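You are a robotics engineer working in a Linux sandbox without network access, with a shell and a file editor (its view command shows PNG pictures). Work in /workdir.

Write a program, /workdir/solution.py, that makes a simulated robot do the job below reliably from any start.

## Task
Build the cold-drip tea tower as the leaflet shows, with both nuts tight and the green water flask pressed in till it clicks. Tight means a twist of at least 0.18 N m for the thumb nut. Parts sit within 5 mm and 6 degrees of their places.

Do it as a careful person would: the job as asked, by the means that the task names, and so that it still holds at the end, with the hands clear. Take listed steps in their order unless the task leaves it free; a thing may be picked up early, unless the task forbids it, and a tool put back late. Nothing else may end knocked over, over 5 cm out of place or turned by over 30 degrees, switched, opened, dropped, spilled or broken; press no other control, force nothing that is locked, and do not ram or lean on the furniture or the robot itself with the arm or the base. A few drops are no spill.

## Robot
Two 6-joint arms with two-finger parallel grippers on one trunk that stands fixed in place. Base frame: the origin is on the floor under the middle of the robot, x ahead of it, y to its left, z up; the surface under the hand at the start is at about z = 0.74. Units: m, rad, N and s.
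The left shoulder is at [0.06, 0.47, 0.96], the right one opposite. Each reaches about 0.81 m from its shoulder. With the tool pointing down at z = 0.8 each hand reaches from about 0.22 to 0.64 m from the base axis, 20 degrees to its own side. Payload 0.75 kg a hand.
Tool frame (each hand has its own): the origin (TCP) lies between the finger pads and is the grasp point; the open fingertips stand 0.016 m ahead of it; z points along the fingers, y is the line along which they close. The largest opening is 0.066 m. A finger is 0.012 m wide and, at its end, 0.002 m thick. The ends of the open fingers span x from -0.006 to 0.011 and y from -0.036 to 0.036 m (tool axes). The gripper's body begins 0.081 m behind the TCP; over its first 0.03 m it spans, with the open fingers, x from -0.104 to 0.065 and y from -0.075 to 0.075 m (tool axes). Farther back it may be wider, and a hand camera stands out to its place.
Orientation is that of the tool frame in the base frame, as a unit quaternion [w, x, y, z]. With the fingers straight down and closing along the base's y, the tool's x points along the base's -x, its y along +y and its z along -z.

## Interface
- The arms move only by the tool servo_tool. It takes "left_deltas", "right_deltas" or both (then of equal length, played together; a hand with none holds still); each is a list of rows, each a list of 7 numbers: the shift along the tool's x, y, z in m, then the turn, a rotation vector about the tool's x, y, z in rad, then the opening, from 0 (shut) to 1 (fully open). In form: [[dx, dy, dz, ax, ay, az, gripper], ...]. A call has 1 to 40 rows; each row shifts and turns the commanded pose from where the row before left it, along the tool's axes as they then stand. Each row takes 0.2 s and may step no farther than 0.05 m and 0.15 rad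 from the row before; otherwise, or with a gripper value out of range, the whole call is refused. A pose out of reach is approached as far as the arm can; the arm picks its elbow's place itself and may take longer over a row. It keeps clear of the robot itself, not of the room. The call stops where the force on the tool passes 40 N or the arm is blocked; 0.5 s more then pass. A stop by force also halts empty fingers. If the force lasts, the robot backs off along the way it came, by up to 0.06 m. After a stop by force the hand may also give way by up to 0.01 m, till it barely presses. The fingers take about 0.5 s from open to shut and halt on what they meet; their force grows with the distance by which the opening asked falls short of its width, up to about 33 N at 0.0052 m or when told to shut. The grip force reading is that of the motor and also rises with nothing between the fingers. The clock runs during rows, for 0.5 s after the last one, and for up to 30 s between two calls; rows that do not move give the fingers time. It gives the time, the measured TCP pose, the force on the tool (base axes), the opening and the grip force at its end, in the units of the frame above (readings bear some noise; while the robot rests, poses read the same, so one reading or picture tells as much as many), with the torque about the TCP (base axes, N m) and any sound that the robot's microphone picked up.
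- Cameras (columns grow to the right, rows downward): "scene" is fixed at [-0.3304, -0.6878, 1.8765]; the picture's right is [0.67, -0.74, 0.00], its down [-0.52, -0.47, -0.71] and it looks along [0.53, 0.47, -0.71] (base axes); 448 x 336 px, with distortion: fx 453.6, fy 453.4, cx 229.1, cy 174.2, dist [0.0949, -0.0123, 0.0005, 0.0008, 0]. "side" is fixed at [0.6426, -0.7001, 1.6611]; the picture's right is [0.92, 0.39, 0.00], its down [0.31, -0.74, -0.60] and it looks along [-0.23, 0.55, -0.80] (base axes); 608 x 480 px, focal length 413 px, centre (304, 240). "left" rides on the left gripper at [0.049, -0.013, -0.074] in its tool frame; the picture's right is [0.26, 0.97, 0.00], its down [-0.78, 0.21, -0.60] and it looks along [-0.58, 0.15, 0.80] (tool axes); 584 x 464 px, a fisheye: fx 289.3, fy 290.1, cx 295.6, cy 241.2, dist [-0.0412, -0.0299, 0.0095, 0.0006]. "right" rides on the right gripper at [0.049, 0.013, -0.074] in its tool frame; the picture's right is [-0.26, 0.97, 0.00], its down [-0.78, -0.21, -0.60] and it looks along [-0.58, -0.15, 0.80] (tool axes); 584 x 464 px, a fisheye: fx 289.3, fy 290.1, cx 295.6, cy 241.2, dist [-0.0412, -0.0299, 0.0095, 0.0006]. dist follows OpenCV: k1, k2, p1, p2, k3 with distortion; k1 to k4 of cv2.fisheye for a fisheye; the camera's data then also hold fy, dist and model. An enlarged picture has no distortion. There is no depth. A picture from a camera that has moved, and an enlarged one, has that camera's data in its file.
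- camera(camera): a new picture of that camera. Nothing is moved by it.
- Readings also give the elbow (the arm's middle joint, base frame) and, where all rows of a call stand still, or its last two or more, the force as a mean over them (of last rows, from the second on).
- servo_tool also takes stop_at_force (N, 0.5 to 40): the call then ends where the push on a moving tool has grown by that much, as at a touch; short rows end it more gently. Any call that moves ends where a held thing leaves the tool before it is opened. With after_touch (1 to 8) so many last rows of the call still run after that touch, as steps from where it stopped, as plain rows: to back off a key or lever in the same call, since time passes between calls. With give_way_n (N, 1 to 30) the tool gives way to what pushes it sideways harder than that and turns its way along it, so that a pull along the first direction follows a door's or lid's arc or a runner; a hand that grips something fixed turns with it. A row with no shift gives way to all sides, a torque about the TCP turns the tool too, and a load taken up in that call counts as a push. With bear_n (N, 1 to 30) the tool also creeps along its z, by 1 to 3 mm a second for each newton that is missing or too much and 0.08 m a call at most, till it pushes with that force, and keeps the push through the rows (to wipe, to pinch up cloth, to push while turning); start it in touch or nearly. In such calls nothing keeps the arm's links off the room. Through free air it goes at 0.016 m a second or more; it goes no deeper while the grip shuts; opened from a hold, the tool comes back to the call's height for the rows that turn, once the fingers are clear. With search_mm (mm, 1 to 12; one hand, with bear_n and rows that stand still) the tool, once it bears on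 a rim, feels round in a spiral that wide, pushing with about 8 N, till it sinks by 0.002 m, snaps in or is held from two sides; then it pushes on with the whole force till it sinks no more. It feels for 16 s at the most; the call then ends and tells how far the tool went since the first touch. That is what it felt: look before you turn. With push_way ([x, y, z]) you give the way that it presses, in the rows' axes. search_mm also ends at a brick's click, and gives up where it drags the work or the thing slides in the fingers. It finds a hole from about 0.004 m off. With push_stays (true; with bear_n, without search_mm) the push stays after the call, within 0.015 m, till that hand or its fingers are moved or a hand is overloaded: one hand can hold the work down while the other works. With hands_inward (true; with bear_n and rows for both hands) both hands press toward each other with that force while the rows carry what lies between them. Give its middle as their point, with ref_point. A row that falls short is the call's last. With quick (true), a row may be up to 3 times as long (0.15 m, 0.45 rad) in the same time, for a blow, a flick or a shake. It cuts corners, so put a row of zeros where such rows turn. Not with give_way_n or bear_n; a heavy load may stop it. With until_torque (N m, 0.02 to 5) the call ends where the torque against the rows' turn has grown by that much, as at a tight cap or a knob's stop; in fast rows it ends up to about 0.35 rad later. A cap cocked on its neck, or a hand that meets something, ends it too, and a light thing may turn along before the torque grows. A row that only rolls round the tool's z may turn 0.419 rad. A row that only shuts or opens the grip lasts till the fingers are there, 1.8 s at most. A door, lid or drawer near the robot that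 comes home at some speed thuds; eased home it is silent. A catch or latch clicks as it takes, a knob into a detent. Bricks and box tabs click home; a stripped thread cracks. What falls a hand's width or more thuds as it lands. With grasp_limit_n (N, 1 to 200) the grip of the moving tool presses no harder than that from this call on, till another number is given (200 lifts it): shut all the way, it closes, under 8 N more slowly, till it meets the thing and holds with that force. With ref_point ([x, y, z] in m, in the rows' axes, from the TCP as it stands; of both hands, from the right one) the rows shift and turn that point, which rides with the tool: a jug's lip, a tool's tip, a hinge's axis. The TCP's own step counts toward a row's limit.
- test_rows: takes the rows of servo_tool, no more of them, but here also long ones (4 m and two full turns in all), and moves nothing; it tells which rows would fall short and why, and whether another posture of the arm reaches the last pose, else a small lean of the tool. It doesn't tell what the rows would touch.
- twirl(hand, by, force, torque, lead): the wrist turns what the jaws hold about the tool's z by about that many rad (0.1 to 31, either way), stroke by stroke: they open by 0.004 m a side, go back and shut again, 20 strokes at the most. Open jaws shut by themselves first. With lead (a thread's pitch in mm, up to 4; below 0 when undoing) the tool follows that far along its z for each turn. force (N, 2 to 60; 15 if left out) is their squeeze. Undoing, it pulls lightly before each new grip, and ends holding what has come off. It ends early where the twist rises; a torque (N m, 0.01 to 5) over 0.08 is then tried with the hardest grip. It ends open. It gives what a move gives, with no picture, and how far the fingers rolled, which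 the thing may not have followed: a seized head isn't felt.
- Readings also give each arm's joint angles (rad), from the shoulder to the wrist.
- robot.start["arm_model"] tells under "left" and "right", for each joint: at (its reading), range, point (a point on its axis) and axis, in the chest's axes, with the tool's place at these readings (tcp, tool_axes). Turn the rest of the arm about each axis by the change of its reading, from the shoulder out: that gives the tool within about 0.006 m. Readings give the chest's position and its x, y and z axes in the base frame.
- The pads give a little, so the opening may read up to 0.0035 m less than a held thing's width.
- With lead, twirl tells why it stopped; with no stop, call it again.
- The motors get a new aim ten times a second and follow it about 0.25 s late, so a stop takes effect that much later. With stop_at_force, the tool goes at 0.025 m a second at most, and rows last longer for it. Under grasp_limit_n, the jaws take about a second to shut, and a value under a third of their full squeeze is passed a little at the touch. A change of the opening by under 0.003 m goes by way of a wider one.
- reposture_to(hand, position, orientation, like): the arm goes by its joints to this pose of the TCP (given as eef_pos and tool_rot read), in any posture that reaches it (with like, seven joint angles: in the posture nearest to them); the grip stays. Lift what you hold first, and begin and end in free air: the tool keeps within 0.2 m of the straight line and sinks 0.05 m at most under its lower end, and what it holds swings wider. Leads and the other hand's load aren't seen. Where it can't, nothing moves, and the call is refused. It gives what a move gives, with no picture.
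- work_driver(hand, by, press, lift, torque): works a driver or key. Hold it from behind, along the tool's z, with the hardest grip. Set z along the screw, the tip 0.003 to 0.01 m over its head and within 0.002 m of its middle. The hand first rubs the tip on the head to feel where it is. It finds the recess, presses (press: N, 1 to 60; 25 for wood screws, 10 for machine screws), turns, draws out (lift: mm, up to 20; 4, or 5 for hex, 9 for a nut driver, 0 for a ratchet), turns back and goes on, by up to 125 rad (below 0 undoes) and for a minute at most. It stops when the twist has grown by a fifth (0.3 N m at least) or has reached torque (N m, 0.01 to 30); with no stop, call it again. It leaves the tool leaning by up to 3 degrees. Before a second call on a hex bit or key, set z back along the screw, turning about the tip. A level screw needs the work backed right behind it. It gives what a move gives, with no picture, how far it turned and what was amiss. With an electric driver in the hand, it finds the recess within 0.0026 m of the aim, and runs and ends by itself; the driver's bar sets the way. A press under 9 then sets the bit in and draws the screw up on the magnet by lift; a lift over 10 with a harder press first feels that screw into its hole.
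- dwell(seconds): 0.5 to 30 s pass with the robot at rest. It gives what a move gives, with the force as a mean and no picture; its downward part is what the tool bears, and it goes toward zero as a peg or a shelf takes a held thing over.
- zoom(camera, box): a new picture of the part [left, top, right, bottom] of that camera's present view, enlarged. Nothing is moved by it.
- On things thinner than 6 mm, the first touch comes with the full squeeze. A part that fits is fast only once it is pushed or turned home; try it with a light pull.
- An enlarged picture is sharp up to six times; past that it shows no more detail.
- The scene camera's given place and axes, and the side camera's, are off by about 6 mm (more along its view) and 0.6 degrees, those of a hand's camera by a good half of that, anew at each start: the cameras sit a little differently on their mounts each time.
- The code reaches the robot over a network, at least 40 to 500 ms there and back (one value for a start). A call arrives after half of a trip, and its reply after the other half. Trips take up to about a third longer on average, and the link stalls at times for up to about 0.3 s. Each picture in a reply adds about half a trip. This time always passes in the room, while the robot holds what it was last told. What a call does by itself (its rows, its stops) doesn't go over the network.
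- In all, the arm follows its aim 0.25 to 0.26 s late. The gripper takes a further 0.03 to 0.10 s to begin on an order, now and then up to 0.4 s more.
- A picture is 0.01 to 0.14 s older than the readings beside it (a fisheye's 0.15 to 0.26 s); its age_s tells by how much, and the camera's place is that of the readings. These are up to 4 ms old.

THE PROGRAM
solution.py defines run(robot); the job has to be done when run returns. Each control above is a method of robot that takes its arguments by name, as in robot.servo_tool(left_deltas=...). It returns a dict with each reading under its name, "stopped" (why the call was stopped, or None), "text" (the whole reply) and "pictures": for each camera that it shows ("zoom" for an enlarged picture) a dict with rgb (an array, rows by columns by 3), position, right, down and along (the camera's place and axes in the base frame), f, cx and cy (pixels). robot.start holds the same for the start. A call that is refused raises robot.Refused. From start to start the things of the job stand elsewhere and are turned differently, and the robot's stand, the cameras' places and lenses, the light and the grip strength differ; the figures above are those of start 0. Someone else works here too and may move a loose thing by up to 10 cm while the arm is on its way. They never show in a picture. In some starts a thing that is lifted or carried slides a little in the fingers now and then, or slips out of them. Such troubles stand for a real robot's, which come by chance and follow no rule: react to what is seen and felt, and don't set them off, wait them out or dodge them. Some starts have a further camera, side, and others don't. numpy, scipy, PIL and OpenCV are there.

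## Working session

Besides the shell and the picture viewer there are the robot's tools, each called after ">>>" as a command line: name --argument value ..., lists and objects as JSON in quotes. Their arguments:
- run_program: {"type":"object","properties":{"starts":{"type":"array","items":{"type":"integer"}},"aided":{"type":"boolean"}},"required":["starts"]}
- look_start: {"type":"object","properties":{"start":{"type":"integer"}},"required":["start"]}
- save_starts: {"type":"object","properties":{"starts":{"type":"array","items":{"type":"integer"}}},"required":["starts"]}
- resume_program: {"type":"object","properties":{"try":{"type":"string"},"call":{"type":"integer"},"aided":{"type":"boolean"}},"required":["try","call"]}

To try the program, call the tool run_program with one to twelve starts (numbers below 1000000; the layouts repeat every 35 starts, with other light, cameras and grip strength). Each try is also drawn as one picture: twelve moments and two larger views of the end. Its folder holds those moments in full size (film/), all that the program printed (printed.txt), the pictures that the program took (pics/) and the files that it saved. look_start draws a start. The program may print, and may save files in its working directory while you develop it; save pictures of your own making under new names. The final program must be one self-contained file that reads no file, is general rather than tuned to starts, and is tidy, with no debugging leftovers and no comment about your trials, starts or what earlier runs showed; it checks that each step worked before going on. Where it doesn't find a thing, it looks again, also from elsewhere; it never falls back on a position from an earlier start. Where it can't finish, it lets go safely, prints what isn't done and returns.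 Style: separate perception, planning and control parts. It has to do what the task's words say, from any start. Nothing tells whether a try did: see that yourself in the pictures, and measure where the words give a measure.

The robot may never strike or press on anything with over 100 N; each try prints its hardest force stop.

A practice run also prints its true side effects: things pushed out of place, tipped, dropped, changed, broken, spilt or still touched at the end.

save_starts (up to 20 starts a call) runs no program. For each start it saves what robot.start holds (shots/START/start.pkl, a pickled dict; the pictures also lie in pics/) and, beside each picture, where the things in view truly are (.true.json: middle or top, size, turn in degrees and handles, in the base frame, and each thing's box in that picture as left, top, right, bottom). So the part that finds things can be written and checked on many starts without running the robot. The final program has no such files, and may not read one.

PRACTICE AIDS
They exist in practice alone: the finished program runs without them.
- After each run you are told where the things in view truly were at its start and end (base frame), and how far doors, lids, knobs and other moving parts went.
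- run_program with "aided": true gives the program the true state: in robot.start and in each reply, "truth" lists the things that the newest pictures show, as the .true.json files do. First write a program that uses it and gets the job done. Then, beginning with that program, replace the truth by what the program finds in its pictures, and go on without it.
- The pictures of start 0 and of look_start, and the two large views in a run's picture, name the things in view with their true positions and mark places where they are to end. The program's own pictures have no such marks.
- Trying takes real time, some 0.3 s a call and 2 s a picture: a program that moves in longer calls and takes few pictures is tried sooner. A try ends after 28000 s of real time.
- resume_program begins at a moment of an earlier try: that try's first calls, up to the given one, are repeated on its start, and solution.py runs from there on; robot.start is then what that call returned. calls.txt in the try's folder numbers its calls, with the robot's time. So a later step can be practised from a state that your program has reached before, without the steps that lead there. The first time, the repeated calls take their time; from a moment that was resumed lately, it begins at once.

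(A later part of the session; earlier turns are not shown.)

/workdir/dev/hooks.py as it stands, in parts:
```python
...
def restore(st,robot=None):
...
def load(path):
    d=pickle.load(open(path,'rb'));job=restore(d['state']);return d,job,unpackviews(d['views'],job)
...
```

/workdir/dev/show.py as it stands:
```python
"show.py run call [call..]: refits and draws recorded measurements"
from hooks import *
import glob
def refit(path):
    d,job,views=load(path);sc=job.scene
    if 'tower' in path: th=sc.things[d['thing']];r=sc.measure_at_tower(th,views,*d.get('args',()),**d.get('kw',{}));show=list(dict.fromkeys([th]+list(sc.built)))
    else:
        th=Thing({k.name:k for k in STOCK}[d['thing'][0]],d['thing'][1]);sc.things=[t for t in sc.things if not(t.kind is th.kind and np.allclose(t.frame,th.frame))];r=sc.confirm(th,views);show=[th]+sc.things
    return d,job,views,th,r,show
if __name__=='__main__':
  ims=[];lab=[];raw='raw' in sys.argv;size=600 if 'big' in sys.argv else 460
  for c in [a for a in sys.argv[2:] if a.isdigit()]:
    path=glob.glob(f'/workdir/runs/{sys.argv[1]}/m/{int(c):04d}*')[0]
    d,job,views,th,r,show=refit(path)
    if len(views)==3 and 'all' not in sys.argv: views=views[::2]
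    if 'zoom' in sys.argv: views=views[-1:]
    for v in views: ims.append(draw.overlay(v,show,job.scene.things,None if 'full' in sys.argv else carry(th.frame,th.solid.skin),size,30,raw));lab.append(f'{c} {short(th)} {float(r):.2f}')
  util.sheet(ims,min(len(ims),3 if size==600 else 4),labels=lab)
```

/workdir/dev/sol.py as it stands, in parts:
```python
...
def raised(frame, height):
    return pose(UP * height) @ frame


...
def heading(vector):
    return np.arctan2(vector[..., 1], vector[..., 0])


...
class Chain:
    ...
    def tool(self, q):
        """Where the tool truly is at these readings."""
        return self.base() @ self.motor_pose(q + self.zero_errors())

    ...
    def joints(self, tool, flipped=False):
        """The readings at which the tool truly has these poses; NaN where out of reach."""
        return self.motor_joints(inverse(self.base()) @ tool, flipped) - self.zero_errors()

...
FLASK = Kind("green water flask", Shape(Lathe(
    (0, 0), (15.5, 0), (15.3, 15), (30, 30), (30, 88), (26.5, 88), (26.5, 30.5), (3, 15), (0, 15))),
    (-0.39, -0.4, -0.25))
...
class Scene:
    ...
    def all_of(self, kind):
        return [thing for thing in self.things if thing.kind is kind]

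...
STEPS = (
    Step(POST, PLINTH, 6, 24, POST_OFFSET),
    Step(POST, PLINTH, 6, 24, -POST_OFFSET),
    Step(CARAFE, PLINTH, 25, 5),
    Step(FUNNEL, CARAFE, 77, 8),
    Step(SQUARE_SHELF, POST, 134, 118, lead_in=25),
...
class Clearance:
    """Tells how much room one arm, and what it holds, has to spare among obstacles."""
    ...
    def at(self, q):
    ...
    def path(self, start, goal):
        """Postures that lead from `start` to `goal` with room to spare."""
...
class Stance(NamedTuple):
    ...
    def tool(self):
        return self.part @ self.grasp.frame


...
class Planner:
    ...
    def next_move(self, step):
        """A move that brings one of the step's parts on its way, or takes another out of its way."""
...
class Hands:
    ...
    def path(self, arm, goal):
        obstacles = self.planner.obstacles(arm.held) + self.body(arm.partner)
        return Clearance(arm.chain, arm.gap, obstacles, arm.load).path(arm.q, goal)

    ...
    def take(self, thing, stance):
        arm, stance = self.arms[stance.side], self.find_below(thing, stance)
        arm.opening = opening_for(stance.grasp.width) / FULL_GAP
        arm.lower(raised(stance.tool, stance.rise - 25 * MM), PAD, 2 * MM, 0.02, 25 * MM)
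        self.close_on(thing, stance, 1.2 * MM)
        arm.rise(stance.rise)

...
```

```bash
cd /workdir; sed -i 's#runs/$1\*/log.txt#runs/$1/log.txt#' lg; cat > /tmp/f.py <<'E'
from hooks import *
import glob
for p in sorted(glob.glob('runs/024_start14/m/*tower_post*'))[::7]+sorted(glob.glob('runs/024_start14/m/*tower_post*'))[-6:]:
    d=pickle.load(open(p,'rb'));T=d['truth'];T=T['things'] if isinstance(T,dict) and 'things' in T else T
    pl=[f for n,f in d['state']['things'] if 'plinth' in n][0]
    print(p[-19:-15],[(x['centre'],x.get('yaw')) for x in T if 'plinth' in x['name']],pl[:3,3]*1e3,np.degrees(heading(pl[:3,0])).round(2),[(x['centre']) for x in T if 'post' in x['name']])
E
./p /tmp/f.py; ./p dev/show.py 024_start14 673 686 907 big
```

```text
0070 [([0.58, 0.05, 0.755], -90.0)] [571.8  55.  739.9] 90.51 [[0.587, 0.175, 0.751], [0.578, -0.022, 0.925]]
0145 [([0.579, 0.05, 0.755], -91.0)] [571.8  55.  739.9] 90.51 [[0.587, 0.175, 0.751], [0.58, -0.019, 0.906]]
0192 [([0.578, 0.051, 0.755], -92.0)] [571.8  55.  739.9] 90.51 [[0.587, 0.175, 0.751], [0.577, -0.018, 0.906]]
0243 [([0.578, 0.051, 0.755], -92.0)] [571.8  55.  739.9] 90.51 [[0.587, 0.175, 0.751], [0.579, -0.018, 0.913]]
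0302 [([0.578, 0.051, 0.755], -92.0)] [571.8  55.  739.9] 90.51 [[0.587, 0.175, 0.751], [0.579, -0.018, 0.912]]
0444 [([0.578, 0.051, 0.755], -92.0)] [571.8  55.  739.9] 90.51 [[0.587, 0.175, 0.751], [0.578, -0.018, 0.906]]
0510 [([0.578, 0.051, 0.755], -92.0)] [571.8  55.  739.9] 90.51 [[0.587, 0.175, 0.751], [0.583, -0.014, 0.907]]
0565 [([0.578, 0.051, 0.755], -92.0)] [571.8  55.  739.9] 90.51 [[0.587, 0.175, 0.751], [0.58, -0.018, 0.906]]
0652 [([0.578, 0.051, 0.755], -92.0)] [571.8  55.  739.9] 90.51 [[0.587, 0.175, 0.751], [0.581, -0.018, 0.913]]
0703 [([0.578, 0.051, 0.755], -92.0)] [571.8  55.  739.9] 90.51 [[0.587, 0.175, 0.751], [0.579, -0.017, 0.912]]
0777 [([0.578, 0.051, 0.755], -92.0)] [571.8  55.  739.9] 90.51 [[0.587, 0.175, 0.751], [0.587, -0.024, 0.915]]
0829 [([0.578, 0.051, 0.755], -92.0)] [571.8  55.  739.9] 90.51 [[0.587, 0.175, 0.751], [0.579, -0.018, 0.911]]
0914 [([0.578, 0.051, 0.755], -92.0)] [571.8  55.  739.9] 90.51 [[0.587, 0.175, 0.751], [0.576, -0.017, 0.885]]
0914 [([0.578, 0.051, 0.755], -92.0)] [571.8  55.  739.9] 90.51 [[0.587, 0.175, 0.751], [0.576, -0.017, 0.885]]
0933 [([0.578, 0.051, 0.755], -92.0)] [571.8  55.  739.9] 90.51 [[0.579, 0.119, 0.928], [0.576, -0.017, 0.885]]
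0939 [([0.578, 0.051, 0.755], -92.0)] [571.8  55.  739.9] 90.51 [[0.58, 0.118, 0.914], [0.576, -0.017, 0.885]]
0949 [([0.578, 0.051, 0.755], -92.0)] [571.8  55.  739.9] 90.51 [[0.582, 0.116, 0.906], [0.576, -0.017, 0.885]]
0963 [([0.578, 0.051, 0.755], -92.0)] [571.8  55.  739.9] 90.51 [[0.581, 0.118, 0.885], [0.576, -0.017, 0.885]]
0970 [([0.578, 0.051, 0.755], -92.0)] [571.8  55.  739.9] 90.51 [[0.58, 0.119, 0.885], [0.576, -0.017, 0.885]]
```

View /tmp/a.png

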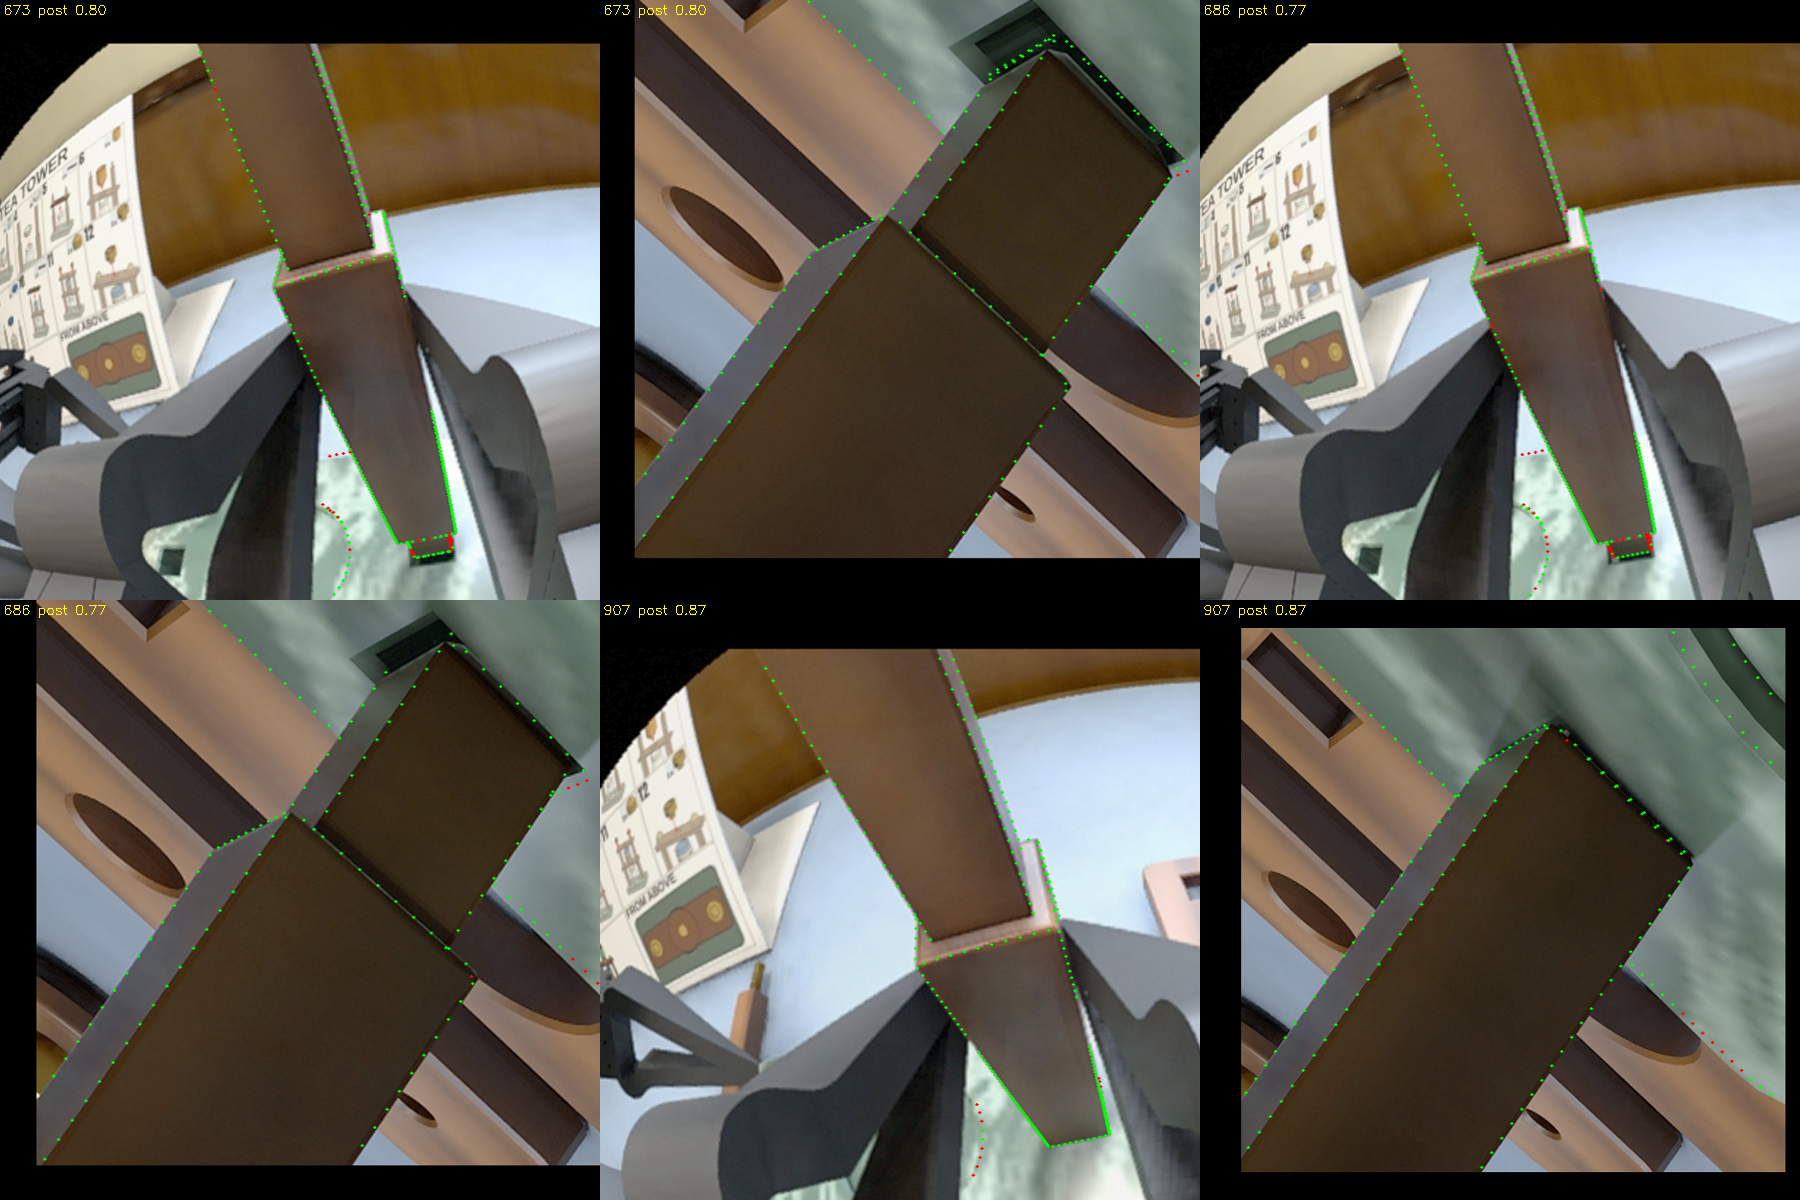

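```bash
cd /workdir; ./lg 024_start17 | grep -vE "nudge|travel|repos" | grep -A32 "STEP tea ball" | head -36 | cut -c1-180; ls runs/024_start17/m | grep -i "ball"; tail -12 runs/024_start17/printed.txt | cut -c1-200
```

```text
 491 566 CHECKPOINT STEP tea ball real 884 cpu 103 20:45
 491 566 plan fit ball r c0.7 t40 at [360 -327 764] q[0.1 0.6 1.9 0.6 1.1 -2.5] > r c1.1 t40 at [523 -5 982] q[0.9 0.7 1 -0.3 0.8 0.5]
 493 574 confirm ball True 0.91 [1 -0.5 0 0 -0 -0] [357.8 -324.2 753.5]
 496 577 lower r miss [-1 -0.1 0.3 -0.8 -2.3 5.9] F [-3.6 -1.6 1.3]
 499 579 lower r miss [-0.3 -0.3 -0.2 -0.9 -11.7 7.3] F [-3.1 -1.3 1.9]
 500 582 gap r (0, 10) 26.3
 509 603 measure ball 0.82 change [0.6 0.5 0.7 0.1 0 0] off seat [-0.1 1.2 31.5 -19.8 15.9 -0] true [528 1 1002] y22.0 t1
 512 606 lower r miss [-0.5 0.7 -0.7 -4.4 -2.7 -0.5] F [5.6 4.9 0.6]
 516 607 measure ball 0.79 change [0.1 -0.3 0.3 0 0 -0] off seat [0.3 -1.2 10.1 3.5 3.4 -0] true [529 -2 981] y22.0 t1
 519 610 lower r miss [-0.3 0.2 3.2 -12.6 6.2 1.5] F [4.8 5.3 3]
 521 616 gap r (0.047,) 33.8
 527 619 measure ball 0.00 change [0.8 -1 0.4 -0 -0 -0] off seat [0 -1.4 0.5 -0 -0 -0] true [530 0 978] y21.0 t2
 530 626 measure ball 0.26 change [2.3 0.8 8.7 -49.4 196.8 89.8] off seat [2.2 0.4 8.8 -58.2 194.3 0] true [495 42 997] y15.0 t96
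 530 626 SETBACK make the tea ball is not in its seat
 531 628 gap r (0.047,) 34.5
 532 634 gap r (0.066,) 34.5
 535 652 TEXT servo_tool None ['heard: thud']
 543 677 search []
 543 677 CHECKPOINT STEP tea ball real 1028 cpu 122 20:47
 577 741 search []
 577 741 SETBACK do the tea ball is nowhere to be seen
 577 741 CHECKPOINT STEP tea ball real 1100 cpu 126 20:48
 623 832 search []
 623 832 SETBACK do the tea ball is nowhere to be seen
 623 832 CHECKPOINT STEP tea ball real 1181 cpu 132 20:50
 665 920 search []
 665 920 SETBACK do the tea ball is nowhere to be seen
 665 920 CHECKPOINT STEP tea ball real 1261 cpu 137 20:51
 703 992 search []
 703 992 SETBACK do the tea ball is nowhere to be seen
 703 992 CHECKPOINT STEP tea ball real 1326 cpu 141 20:52
 749 1082 search []
 749 1082 SETBACK do the tea ball is nowhere to be seen
 749 1082 CHECKPOINT STEP tea ball real 1402 cpu 147 20:53
 795 1168 search []
 795 1168 SETBACK do the tea ball is nowhere to be seen
0493_confirm_ball.pkl
0509_tower_ball.pkl
0516_tower_ball.pkl
0527_tower_ball.pkl
0530_tower_ball.pkl
Setback: the tea ball is not in its seat
Setback: the tea ball is nowhere to be seen
Setback: the tea ball is nowhere to be seen
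Setback: the tea ball is nowhere to be seen
Setback: the tea ball is nowhere to be seen
Setback: the tea ball is nowhere to be seen
Setback: the tea ball is nowhere to be seen
Setback: the tea ball is nowhere to be seen
Not done: tea ball, drip spreader, round-holed shelf, thumb nut, thumb nut, brass dripper, green water flask, walnut lid
```

```bash
cd /workdir; for s in 0 1 3 5 9 14 6; do echo == $s; ./lg 024_start$s | grep -vE "nudge|travel|repos" | sed -n '/STEP tea ball/,/STEP drip/p' | grep -E "plan|gap|measure|SETB|TEXT" | tail -5 | cut -c1-180 | sed 's/change.*off/off/'; done
```

```text
== 0
 504 672 measure ball 0.86 off seat [0.5 -2.4 37.5 0.3 1.6 0] true [482 -51 1009] y-53.0 t0
 511 677 measure ball 0.81 off seat [0.4 -0.5 10.9 -2.6 0.6 0] true [481 -49 981] y-53.0 t0
 515 683 gap r (0.047,) 47.4
 521 686 measure ball 0.00 off seat [2.6 1.7 10.3 -146.2 140.6 0] true [481 -49 922] y-53.0 t0
 525 700 measure ball 0.93 off seat [-1.8 -0.1 3 0 0.1 0] true [481 -49 922] y-53.0 t0
== 1
 493 576 gap l (0, 10) 24.5
 501 586 measure ball 0.80 off seat [-0.1 -3.1 38.5 -4.3 -2.4 0] true [531 47 1009] y-52.0 t0
 509 591 measure ball 0.73 off seat [0.5 -0.2 6.2 -0.8 3.2 -0] true [532 49 976] y-52.0 t0
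 512 599 gap l (0.047,) 33.3
 518 602 measure ball 0.58 off seat [7.1 -1.7 6.6 -128.2 -69.6 0] true [533 50 972] y-52.0 t2
== 3
 631 807 measure ball 0.78 off seat [-1.9 1.2 37 -2.7 4.3 -0] true [528 -99 1008] y111.0 t1
 639 813 measure ball 0.81 off seat [-0.7 -0.1 9.7 4 -0.3 0] true [530 -101 980] y112.0 t2
 643 818 gap r (0.047,) 46.7
 649 821 measure ball 0.00 off seat [0 1.7 0.2 0 0 -0] true [529 -98 922] y111.0 t0
 653 836 measure ball 0.58 off seat [-1.4 -1.2 9.3 -50.8 35 -0] true [529 -98 922] y111.0 t0
== 5
 679 1078 gap r (0, 10) 26.1
 688 1094 measure ball 0.82 off seat [2.8 -1.8 38.2 5.3 -1.4 0] true [482 -103 1009] y45.0 t0
 697 1102 measure ball 0.84 off seat [-0.1 0 2 0.3 -0.5 0] true [479 -100 973] y46.0 t0
 699 1107 gap r (0.047,) 47.3
 705 1110 measure ball 0.57 off seat [3 -0 6.9 -107.3 172 0] true [479 -100 922] y46.0 t0
== 9
 430 672 gap l (0, 10) 24.4
 438 685 measure ball 0.81 off seat [2.6 -0 31.2 10.2 4.4 0] true [483 52 1001] y-98.0 t1
 447 694 measure ball 0.75 off seat [-0.9 0.3 9.7 4 6.8 -0] true [480 52 980] y-98.0 t1
 451 702 gap l (0.047,) 47.7
 457 706 measure ball 0.62 off seat [2.8 -3.4 10.6 -127.9 -70.3 0] true [480 52 922] y-98.0 t0
== 14
1302 1497 measure ball 0.76 off seat [2.1 -2 39.4 -1.4 -3.9 -0] true [581 49 1010] y-8.0 t1
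1310 1503 measure ball 0.77 off seat [0.5 0.6 11.4 -13.8 -5.5 0] true [580 51 981] y-7.0 t2
1314 1509 gap l (0.047,) 47.6
1320 1512 measure ball 0.00 off seat [2 0.7 0.8 0 -0 0] true [579 49 922] y-7.0 t0
1324 1526 measure ball 0.59 off seat [-2.5 -0.7 11.2 3.3 61.7 0] true [579 49 922] y-7.0 t0
== 6
```

```bash
cd /workdir; ./p dev/show.py 024_start17 516 527 530 big raw
```

```text
(no output)
```

View /tmp/a.png

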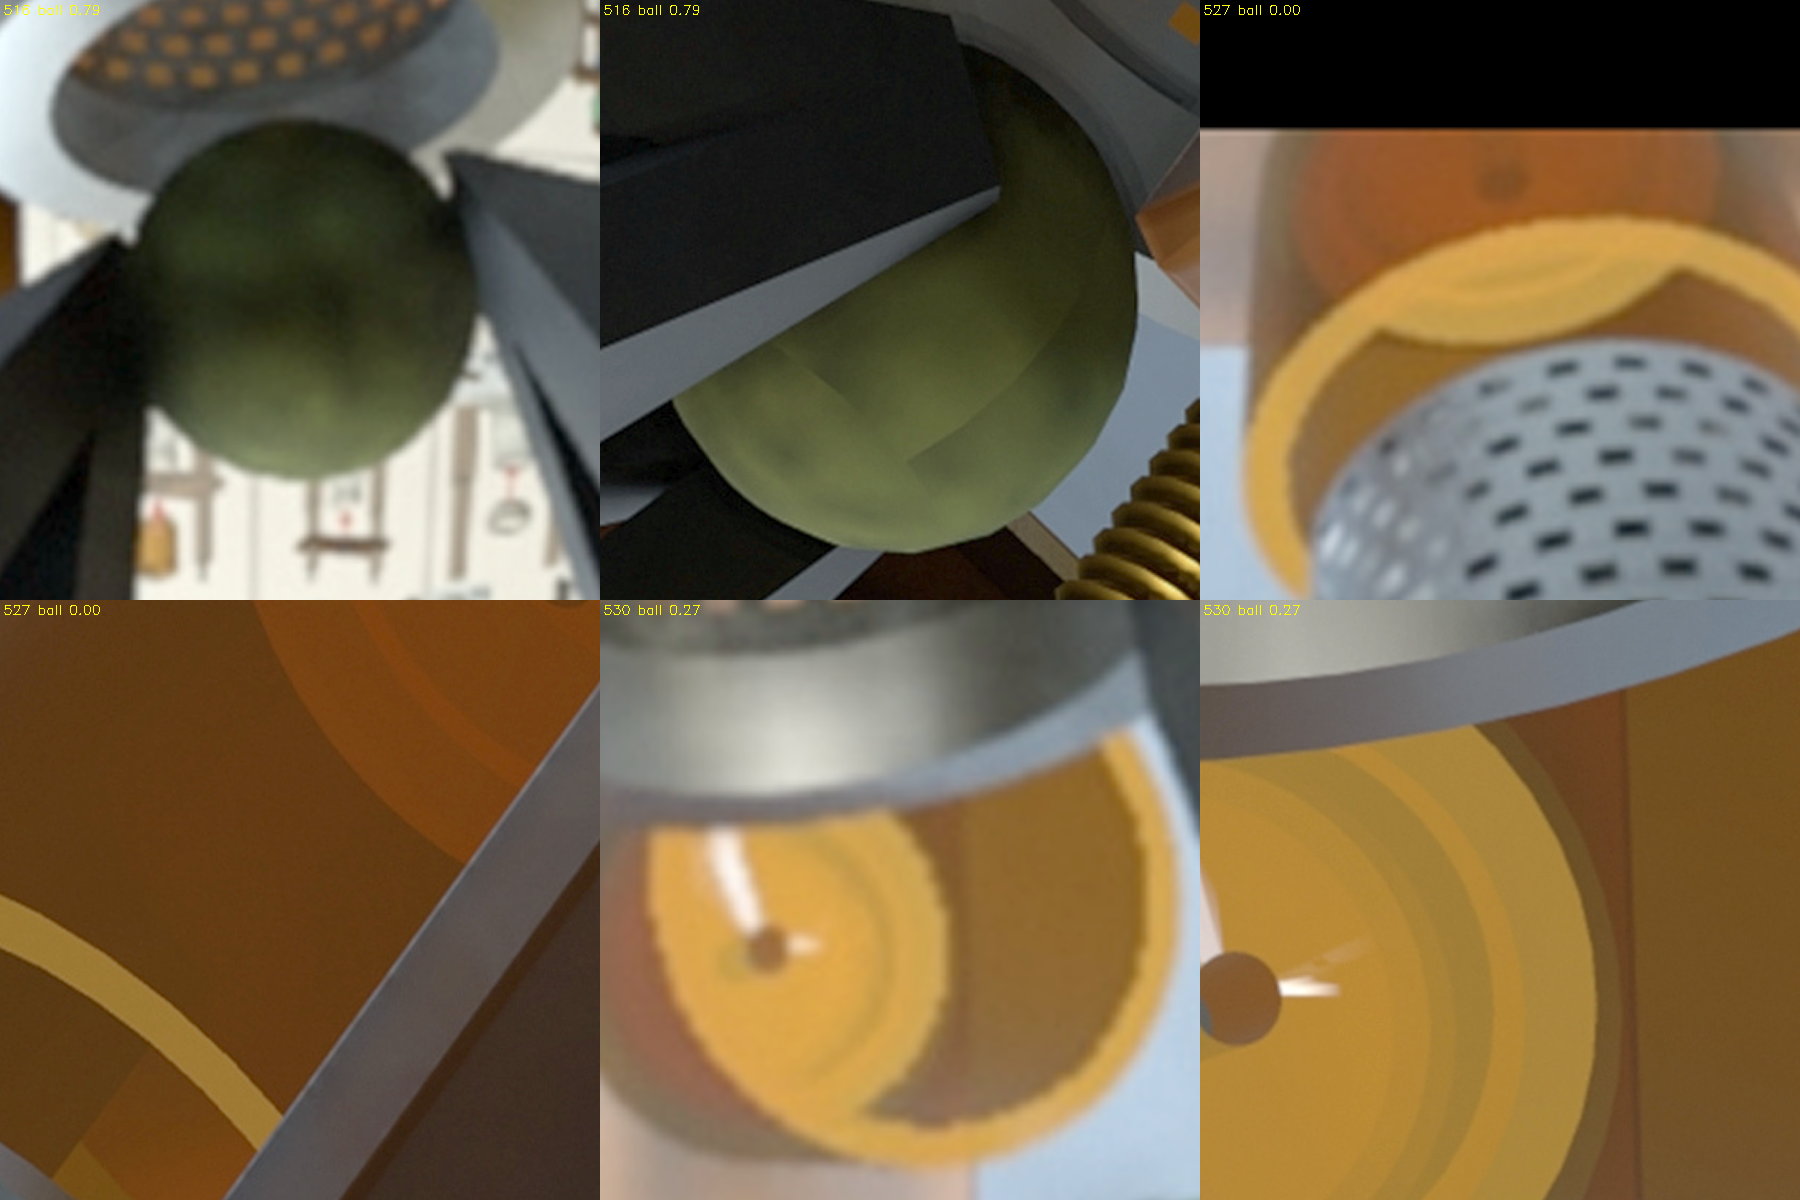

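```bash
cd /workdir; ls runs/024_start3; ./lg 024_start3 | grep -vE "nudge|travel|repos|lower|gap|stroke" | grep -E "flask|TEXT|STEP|search" | cut -c1-170 | head -30; cat > /tmp/f.py <<'E'
from hooks import *
import glob,sys
last=None
for p in sorted(glob.glob(f'runs/{sys.argv[1]}/m/*')):
    d=pickle.load(open(p,'rb'));T=d['truth'];T=T['things'] if isinstance(T,dict) and 'things' in T else T
    r=[(x['centre'],x.get('tilt')) for x in T if sys.argv[2] in x['name']]
    if r and r!=last: print(p.split('/')[-1],r);last=r
    elif r: seen=p
E
cp /tmp/f.py dev/hist.py; ./p dev/hist.py 024_start3 flask
```

```text
calls.txt
ck
film
film.png
log.txt
m
pics
printed.txt
sol_used.py
solution.py
 52 87 CHECKPOINT STEP post real 135 cpu 38 20:32
 131 211 CHECKPOINT STEP post real 287 cpu 55 20:35
 214 306 CHECKPOINT STEP glass carafe real 405 cpu 64 20:37
 297 411 CHECKPOINT STEP china funnel real 537 cpu 72 20:39
 366 512 CHECKPOINT STEP square-holed shelf real 658 cpu 84 20:41
 508 647 CHECKPOINT STEP leaf chamber real 894 cpu 97 20:45
 563 710 CHECKPOINT STEP sieve real 978 cpu 103 20:46
 615 773 CHECKPOINT STEP tea ball real 1078 cpu 108 20:48
 653 836 CHECKPOINT STEP drip spreader real 1151 cpu 116 20:49
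 711 895 CHECKPOINT STEP round-holed shelf real 1260 cpu 125 20:51
 759 949 CHECKPOINT STEP thumb nut real 1331 cpu 132 20:52
1077 1379 CHECKPOINT STEP thumb nut real 1891 cpu 145 21:02
1428 1845 CHECKPOINT STEP brass dripper real 2526 cpu 156 21:12
1471 1902 CHECKPOINT STEP green water flask real 2605 cpu 173 21:13
1471 1902 plan fit flask r c0.1 t-60 at [507 -491 810] q[0.3 0.7 1.7 -1.1 1.2 -0.6] > r c0.4 t-60 at [527 -111 1089] q[0.9 0.4 1.3 -0.9 1 -1.8]
1473 1912 confirm flask False 0.05 [0 0 0 0 0 0] [509.4 -499.9 784.2]
1473 1912 SETBACK make the green water flask is no longer where it was
1485 1934 search []
1485 1934 CHECKPOINT STEP green water flask real 2629 cpu 176 21:14
1519 2003 search []
1519 2003 SETBACK do the green water flask is nowhere to be seen
1519 2003 CHECKPOINT STEP green water flask real 2692 cpu 187 21:15
1561 2097 search []
1561 2097 SETBACK do the green water flask is nowhere to be seen
1561 2097 CHECKPOINT STEP green water flask real 2773 cpu 201 21:16
1601 2192 search []
1601 2192 SETBACK do the green water flask is nowhere to be seen
1601 2192 CHECKPOINT STEP green water flask real 2846 cpu 212 21:17
1637 2271 search []
1637 2271 SETBACK do the green water flask is nowhere to be seen
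0052_stock.pkl [([0.509, -0.488, 0.784], 0)]
1430_confirm_dripper.pkl [([0.398, -0.51, 0.77], 90)]
```

```bash
cd /workdir; ./lg 024_start9 | sed -n '/STEP brass/,$p' | head -48 | cut -c1-220; ./p dev/hist.py 024_start9 dripper
```

```text
1302 1997 CHECKPOINT STEP brass dripper real 2641 cpu 144 21:15
1302 1997 plan fit dripper r c0.6 t60 at [264 -171 778] q[0.5 0.7 2.1 -1.9 -1.1 0.4] > r c0.8 t60 at [474 53 1030] q[1.1 0.7 1 -0.9 0.9 1.2]
1304 2006 reposture r dq [2.2 51.5 -3.6 -1.7 9.8 3.1]
1305 2012 travel r 1 dq [-7.2 -13.7 0.1 4.8 3.3 0.2]
1306 2012 confirm dripper True 0.83 [-1.3 -0.5 0.1 -0 -0 32.8] [259.2 -166.4 760.1]
1307 2015  nudge r [-5.9 2.2 -25] [-8.7 15.6 48] went [-6 3 -22] F [-3.3 0.1 1.7] 0.5
1308 2016  nudge r [0 0 -7.2] went [-1 -0.2 -7.1] F [-3.7 0.2 2.8] 1.4
1308 2016 lower r miss [1.3 -0 -0.1 -4.9 -5.2 -12.5] F [-3.4 -1.5 2.8]
1309 2017  nudge r [1.1 -0.6 -12] went [1.2 0.1 -11.5] F [-2.4 0.6 1.8] 0.9
1310 2018  nudge r [-0.1 -0.7 -12] went [-1 -0.2 -12.2] F [-2.5 0.2 2.3] 1.3
1310 2018 lower r miss [1 -0.1 -0.4 -7 -8 -16.5] F [-2.3 -0.9 2.3]
1311 2020 gap r (0, 200) 43.8
1312 2021  nudge r [0 0 3] went [-1.7 -0.3 0.2] F [2.7 0.7 -3.5] -2.1
1313 2023  nudge r [0 0 48.8] went [1.7 -0.5 47.8] F [2.3 0.1 -4.3] -3.5
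1314 2026 travel l 1 dq [5 -21.3 -1.5 -0.3 -1.3 8.5]
1316 2032 reposture r dq [-3.7 8.6 19.9 20.4 -6.8 -16.1]
1317 2034 travel r 2 dq [2.6 6.5 3.4 15 -0.2 3.1]
1318 2039 travel l 1 dq [-0.7 21.3 -9.7 15.1 9.2 -5.8]
1322 2040 measure dripper 0.77 change [-1 0.4 0.9 -0.9 5.8 -240.9] off seat [-4.6 3.5 36.2 -0.2 32 -256.3] true [470 53 1048] y-93.0 t2
1323 2047  nudge r [-0.5 -5.8 0] [0.2 -32 256.3] went [-0.9 -7.4 -10.8] F [6.5 0.5 -1] -1.9
1324 2048  nudge r [0.4 1.6 -2.4] [11.3 -18 1.9] went [0.1 0.6 -2.7] F [7.6 -0.5 -0.9] -2.0
1325 2049  nudge r [0.2 1 0] went [0.3 0.1 0.9] F [0.4 0.1 -2.7] -2.8
1325 2049 lower r miss [-0.8 0.5 -0.6 0.6 0.5 -3.7] F [0.1 0.4 -2.7]
1329 2050 measure dripper 0.76 change [0.4 -0.1 0.6 9.7 -6.3 -491.3] off seat [1.2 -0.1 24.7 9.9 -7.9 -486.7] true [475 48 1037] y-78.0 t0
1330 2058  nudge r [-0.7 0.9 -1.7] [-9.9 7.9 486.7] went [-1.2 -0.7 -7] F [-0.1 -0.1 -3] -3.0
1331 2059  nudge r [0.5 1.6 0] [-6.4 -29.1 -1.3] went [1.3 0.8 1.6] F [6 0.5 -1.5] -2.3
1332 2060  nudge r [-0.8 0.8 0] went [-0.5 0.7 -1.3] F [6.1 -0.3 -0.9] -1.7
1332 2060 lower r miss [-0.3 -0.1 5 0.6 -7.1 -5.2] F [4.3 4.3 -0.9]
1336 2061 measure dripper 0.81 change [0.6 -0.9 0.1 -15.9 -13.8 -1261.3] off seat [0.8 -1.9 18.7 -11.9 -7.1 -1256] true [476 45 1030] y-50.0 t1
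1336 2061 SETBACK make the brass dripper isn't held as it should be
1337 2068  nudge r [0 0 3] went [-0.3 0.4 4] F [0.1 0.8 -3.3] -3.3
1338 2069  nudge r [0 0 21.4] went [1.9 0.5 19.8] F [0.9 0.2 -4.2] -4.3
1340 2073 reposture r dq [-0.3 52.4 1.5 7.4 14.3 -5.3]
1341 2077 travel r 2 dq [2.3 -0.5 -2.6 -0.5 4.8 -5.4]
1343 2082 TEXT servo_tool None ['right hand out of reach, approached as far as the arm can: row 16 (row 16: joint 5 at its end (1 is at the shoulder); short by 0.001 m and 0.07 rad)']
1343 2082 SETBACK nudge out of reach
1344 2083 TEXT servo_tool None ['right hand out of reach, approached as far as the arm can: row 1 (row 1: joint 5 at its end (1 is at the shoulder); short by 0.005 m and 0.0 rad)']
1344 2083 SETBACK nudge out of reach
1345 2084 TEXT servo_tool None ['right hand out of reach, approached as far as the arm can: row 1 (row 1: joint 5 at its end (1 is at the shoulder); short by 0.005 m and 0.0 rad)']
1345 2084 SETBACK nudge out of reach
1346 2085 TEXT servo_tool None ['right hand out of reach, approached as far as the arm can: row 1 (row 1: joint 5 at its end (1 is at the shoulder); short by 0.005 m and 0.0 rad)']
1346 2085 SETBACK nudge out of reach
1347 2086 TEXT servo_tool None ['right hand out of reach, approached as far as the arm can: row 1 (row 1: joint 5 at its end (1 is at the shoulder); short by 0.005 m and 0.0 rad)']
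1347 2086 SETBACK nudge out of reach
1348 2088 TEXT servo_tool None ['right hand out of reach, approached as far as the arm can: row 1 (row 1: joint 5 at its end (1 is at the shoulder); short by 0.006 m and 0.0 rad)']
1348 2088 SETBACK nudge out of reach
1349 2089  nudge r [0 0 3] went [1.1 2.4 8.5] F [5.3 -0.7 -3.8] -2.0
1350 2090 reposture r dq [0.8 27.1 4.9 -1.9 2.7 -4.7]
0052_stock.pkl [([0.261, -0.175, 0.76], 0)]
1322_tower_dripper.pkl [([0.47, 0.053, 1.048], 2)]
1329_tower_dripper.pkl [([0.475, 0.048, 1.037], 0)]
1336_tower_dripper.pkl [([0.476, 0.045, 1.03], 1)]
```

```bash
cd /workdir; sed -i 's/if r and r!=last: print(p.split(.\/.)\[-1\],r);last=r/if r and r!=last: print(globals().get("seen","")[-30:],"->",p.split("\/")[-1],r);last=r/' dev/hist.py; ./p dev/hist.py 024_start3 flask; ./lg 024_start3 | grep -E "plan" | cut -c1-150;  ls runs/024_start3/film runs/024_start3/pics | head -30 | tr '\n' ' '
```

```text
 -> 0052_stock.pkl [([0.509, -0.488, 0.784], 0)]
24_start3/m/1428_tower_nut.pkl -> 1430_confirm_dripper.pkl [([0.398, -0.51, 0.77], 90)]
 52 87 plan set down post l c0.8 t-0 at [398 99 760] q[-0.8 0.8 1.4 0.1 1 2.2] > l c0.7 t0 at [289 20 760] q[-1.1 0.8 1.4 0.1 1 0.6]
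 76 147 plan fit post r c0.7 t-2 at [290 24 761] q[1.1 0.9 1.1 0.1 1.2 -0.3] > r c0.4 t90 at [527 -179 861] q[0.8 0.8 1.8 1 -1.3 -0.3]
 131 211 plan set down post l c0.9 t10 at [437 36 760] q[-0.9 1 1.1 0.2 1.1 -0.9] > l c0.7 t10 at [308 49 760] q[-1 0.7 1.6 -0.1 0.8 1]
 156 245 plan fit post r c0.9 t20 at [311 50 761] q[1.1 0.8 1.3 0.2 0.6 -0.2] > r c0.4 t-70 at [528 -43 858] q[1 0.9 1.3 -1.5 0.9 -1]
 214 306 plan set down carafe l c0.4 t40 at [666 170 826] q[-0.4 0.9 1 -0.4 0.7 0.8] > l c0.3 t40 at [299 -26 826] q[-0.9 0.8 1.4 -0.8 1.1 1.8]
 239 343 plan fit carafe r c0.2 t-60 at [301 -36 819] q[0.7 0.8 1.6 1.3 1.2 0.9] > r c0.4 t-60 at [527 -111 844] q[0.9 0.7 1.6 -1.5 0.8 -0.9]
 297 411 plan set down funnel l c0.4 t10 at [547 183 764] q[-0.5 0.9 1.2 0.1 0.9 -0.1] > l c0.4 t10 at [288 -16 763] q[-1.1 0.8 1.3 -0.1 0.9 0.8]
 322 453 plan fit funnel r c0.8 t50 at [294 -19 762] q[0.8 0.8 1.6 1.3 1 -2.2] > r c0.6 t50 at [532 -111 864] q[0.8 0.7 1.5 -1.1 0.7 1.8]
 366 512 plan fit squar r c1.2 t55 at [514 -274 759] q[0.6 0.7 2.1 0.8 -0.7 -0.2] > r c0.3 t55 at [535 -195 899] q[0.2 0.6 1.5 1.2 1.1 -1.8]
 508 647 plan fit chamber l c0.6 t80 at [595 297 803] q[-0.1 0.9 1.8 0.9 -1 -0.3] > l c1.8 t80 at [534 -103 940] q[-0.7 1 0.9 -1.7 0.6 1.9]
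 563 710 plan fit sieve l c0.6 t80 at [450 273 801] q[-0.4 0.8 2.4 0.2 -1.4 0] > l c1.1 t80 at [534 -101 965] q[-0.7 1 0.9 -1.6 0.6 1.8]
 615 773 plan fit ball r c0.6 t30 at [378 -121 765] q[0.6 0.7 1.6 0.8 0.9 -1.9] > r c0.8 t30 at [534 -113 983] q[0.7 0.5 1.2 -0 0.9 0.3]
 653 836 plan fit spreader r c0.3 t-40 at [407 -304 760] q[0.7 0.8 1.6 -0.5 1.3 -0.5] > r c0.6 t-40 at [527 -111 976] q[0.8 0.5 1.3 -0.6 1 -2]
 711 895 plan fit round r c1.5 t50 at [545 -357 759] q[0.3 0.7 2.1 0.5 -0.5 -0.2] > r c0.3 t50 at [536 -118 1017] q[0.4 0.6 1.1 0.9 1.2 -1.3]
 759 949 plan fit nut r c0.7 t20 at [432 -32 762] q[0.8 0.8 1.3 0.3 0.7 -0.5] > r c0.3 t20 at [535 -180 1040] q[0.6 0.5 1 0 1.3 0.1]
1077 1379 plan fit nut r c0.9 t40 at [328 -100 761] q[0.7 0.8 1.7 0.9 1 -2.2] > r c0.3 t40 at [534 -47 1039] q[0.7 0.5 1 0.1 0.9 0]
1428 1845 plan fit dripper r c0.5 t40 at [372 -572 780] q[-0.7 0.5 2.2 1 0.9 -2.5] > r c0.6 t40 at [534 -114 1032] q[0.6 0.4 1.3 0.2 0.8 -0.2]
1471 1902 plan fit flask r c0.1 t-60 at [507 -491 810] q[0.3 0.7 1.7 -1.1 1.2 -0.6] > r c0.4 t-60 at [527 -111 1089] q[0.9 0.4 1.3 -0.9 1 -1.8]
runs/024_start3/film: 00_0s.png 01_53s.png 02_146s.png 03_233s.png 04_375s.png 05_576s.png 06_927s.png 07_1145s.png 08_1412s.png 09_1736s.png 10_2138s.png 11_2550s.png  runs/024_start3/pics: 000_left.json 000_left.png 000_right.json 000_right.png 000_scene.json 000_scene.png 000_side.json 000_side.png 006_left.json 006_left.png 008_left.json 008_left.png 011_left.json 011_left.png 013_left.json 
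```

View /workdir/runs/024_start3/film.png

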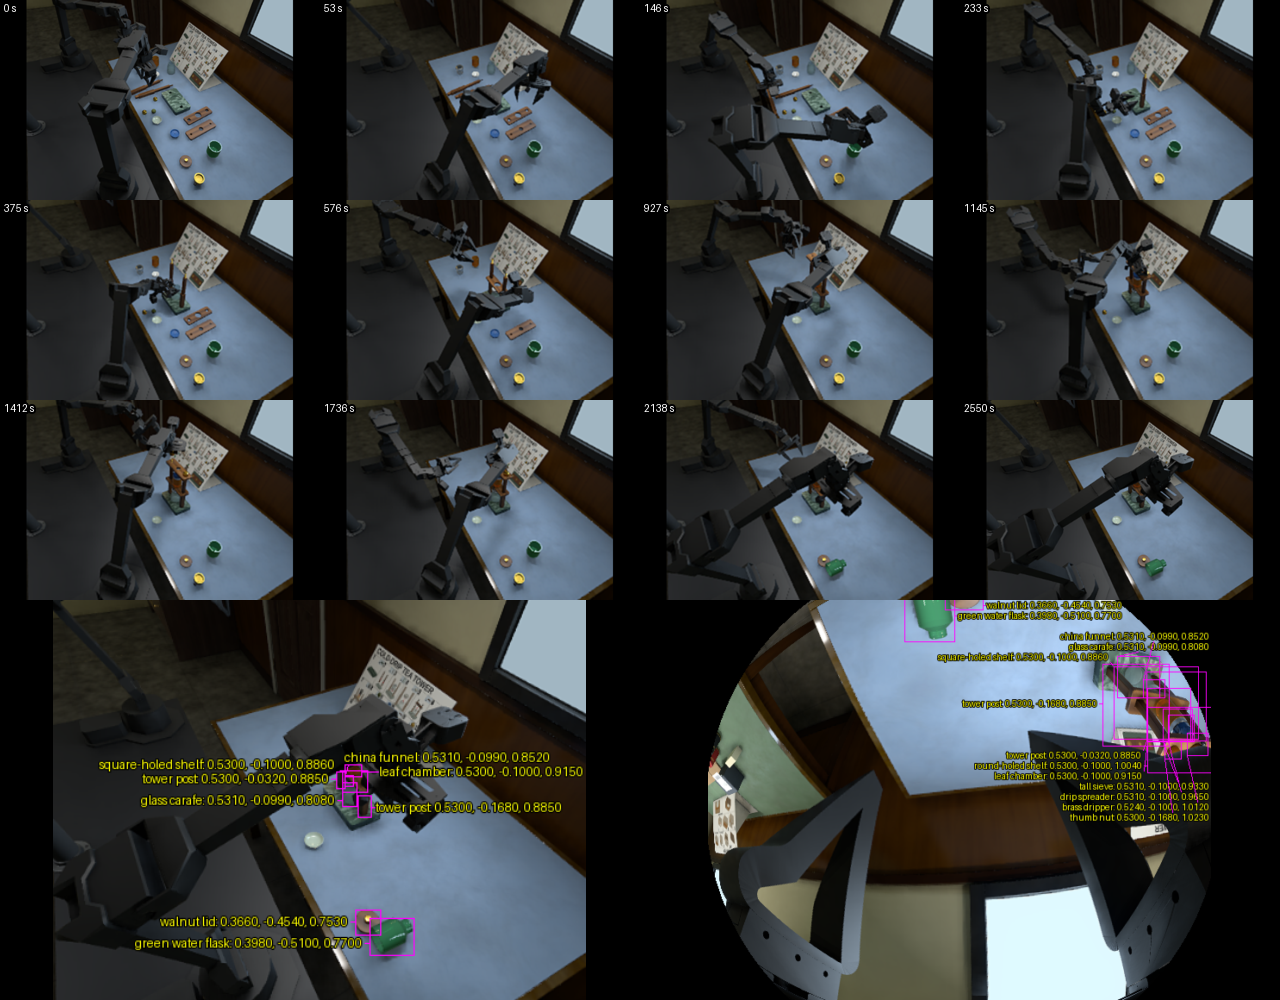

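```bash
cd /workdir; ./lg 024_start3 1418 1440 | cut -c1-170; grep -E "^ *14(29|30)" runs/024_start3/calls.txt | cut -c1-300; ./p dev/hist.py 024_start3 lid; cat > /tmp/f.py <<'E'
from hooks import *
job=restore(pickle.load(open('runs/024_start3/ck/1428.pkl','rb')))
H=job.hands;m=job.planner.next_move(STEPS[12]);arm=H.arms['right']
goal=arm.chain.joints(raised(m.take.tool,m.take.rise),m.take.flipped)
p=H.path(arm,goal);print(arm.q,p)
fl=job.scene.all_of(FLASK)[0];C=Clearance(arm.chain,arm.gap,[fl]);C.PLENTY=.2
for a,b in itertools.pairwise([arm.q,*p]):
  for q in np.linspace(a,b,11): print(q,arm.chain.tool(q)[:3,3]*1e3,round(C.at(q)*1e3))
E
./p /tmp/f.py
```

```text
1418 1838  nudge r [-0.6 -0.4 -1.5] went [-0.7 0.2 -2.8] F [6 0.2 0.8] 0.2
1418 1838 lower r miss [0.4 -0.5 1.4 5.4 -7.2 -3.6] F [5.1 3.1 0.8]
1419 1839 gap r (0, 200) 26.3
1420 1840  nudge r [1.2 -0.7 -0.1] [-0 -0 -69.8] went [1.8 -0.6 -0.1] F [5.2 -1.5 3.6] 3.1
1420 1840 stroke 4 M [55] net [47] true [531 -32 1023] y-123.0 t0
1421 1841  nudge r [0 0 1.7] went [0 0 0.1] F [-3 -0.1 -0.3] 0.0
1422 1842 gap r (0.0475,) 47.6
1423 1843  nudge r [0 0 3] went [-0 0 0.2] F [1.8 0.3 0.1] -0.1
1424 1844  nudge r [0 0 38.5] went [-1.1 0.3 51.4] F [-8 1 -3.3] -1.8
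1428 1845 measure nut 0.81 change [0.4 -0.3 0.1 -3.2 -11.1 70.9] off seat [0.4 -0.2 0.1 -2.8 -11.2 0] true [530 -32 1023] y-123.0 t0
1428 1845 CHECKPOINT STEP brass dripper real 2526 cpu 156 21:12
1428 1845 plan fit dripper r c0.5 t40 at [372 -572 780] q[-0.7 0.5 2.2 1 0.9 -2.5] > r c0.6 t40 at [534 -114 1032] q[0.6 0.4 1.3 0.2 0.8 -0.2]
1429 1853 travel r 2 dq [-4.3 -16.8 2.7 12.8 -3.1 -10.8]
1430 1853 confirm dripper True 0.80 [-0.3 -1.5 0.1 0.2 -0.1 27.5] [372.9 -569.9 760]
1431 1855  nudge r [-3.2 -1.6 -25] [9.7 23.8 34.4] went [-5.9 -2 -24.7] F [-3.8 0 2.2] 0.6
1432 1856  nudge r [2.7 0.3 -5.6] went [3.2 0.5 -5.7] F [-3.3 -0.6 2.2] 0.6
1432 1856 lower r miss [-0.5 0.2 0.1 -3.6 -4.9 2.9] F [-2.9 1.7 2.2]
1433 1857  nudge r [0 0 -12] went [0 0.1 -12.4] F [-2.5 -0.6 1.6] 0.3
1434 1858  nudge r [0 0 -11.5] went [0.1 -0.1 -11.1] F [-3.3 -0 2.2] 0.5
1434 1858 lower r miss [-0.6 0.3 -0.4 -7 -2.5 -3.9] F [-2.5 2.1 2.2]
1435 1860 gap r (0, 200) 43.6
1436 1860  nudge r [0 0 3] went [-0.4 -0.1 1.3] F [3.5 0.6 -4.4] -2.5
1437 1862  nudge r [0 0 47.7] went [1.1 1.3 47.7] F [3.3 -0.2 -4.2] -3.0
1438 1868 travel r 3 dq [3 12.5 -1.5 -1.2 8.8 4.8]
1439 1871 travel l 1 dq [-0.5 12.7 -29.8 -1.3 12.3 5.4]
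1429 1852.7 s servo_tool
1430 1852.9 s camera
 -> 0052_stock.pkl [([0.374, -0.461, 0.753], 0)]
24_start3/m/1428_tower_nut.pkl -> 1430_confirm_dripper.pkl [([0.366, -0.454, 0.753], 0)]
[ 0.5  0.7  0.7  0.8  1.2 -0.9] [[-0.3  0.4  1.2  0.7  1.1 -1.9]
 [-0.7  0.4  2.2  0.9  1.  -2.3]]
[ 0.5  0.7  0.7  0.8  1.2 -0.9] [ 537.1  -48.9 1082.4] 200
[ 0.4  0.7  0.7  0.8  1.2 -1. ] [ 565.   -90.8 1079.1] 200
[ 0.4  0.6  0.8  0.8  1.2 -1.1] [ 588.9 -134.7 1075.6] 200
[ 0.3  0.6  0.8  0.8  1.2 -1.2] [ 608.6 -180.1 1072. ] 200
[ 0.2  0.6  0.9  0.8  1.2 -1.3] [ 624.1 -226.6 1068.2] 200
[ 0.1  0.6  0.9  0.7  1.2 -1.4] [ 635.4 -273.8 1064.4] 200
[ 0.1  0.5  1.   0.7  1.2 -1.5] [ 642.4 -321.3 1060.4] 200
[-0.   0.5  1.   0.7  1.2 -1.6] [ 645.2 -368.7 1056.3] 200
[-0.1  0.5  1.1  0.7  1.1 -1.7] [ 643.7 -415.6 1052. ] 200
[-0.2  0.5  1.1  0.7  1.1 -1.8] [ 638.2 -461.6 1047.6] 200
[-0.3  0.4  1.2  0.7  1.1 -1.9] [ 628.8 -506.3 1043.1] 200
[-0.3  0.4  1.2  0.7  1.1 -1.9] [ 628.8 -506.3 1043.1] 200
[-0.3  0.4  1.3  0.7  1.1 -1.9] [ 611.6 -525.2 1014.3] 172
[-0.3  0.4  1.4  0.7  1.1 -2. ] [ 591.7 -541.9  986.6] 142
[-0.4  0.4  1.5  0.8  1.1 -2. ] [ 569.2 -556.1  960.3] 114
[-0.4  0.4  1.6  0.8  1.1 -2.1] [ 544.5 -567.6  935.6] 91
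[-0.5  0.4  1.7  0.8  1.1 -2.1] [ 518.  -576.1  912.6] 72
[-0.5  0.4  1.8  0.8  1.1 -2.2] [ 490.  -581.6  891.5] 63
[-0.6  0.4  1.9  0.8  1.1 -2.2] [ 461.  -583.9  872.4] 66
[-0.6  0.4  2.   0.9  1.1 -2.2] [ 431.3 -583.   855.5] 71
[-0.7  0.4  2.1  0.9  1.  -2.3] [ 401.4 -578.9  841. ] 81
[-0.7  0.4  2.2  0.9  1.  -2.3] [ 371.7 -571.5  828.8] 70
```

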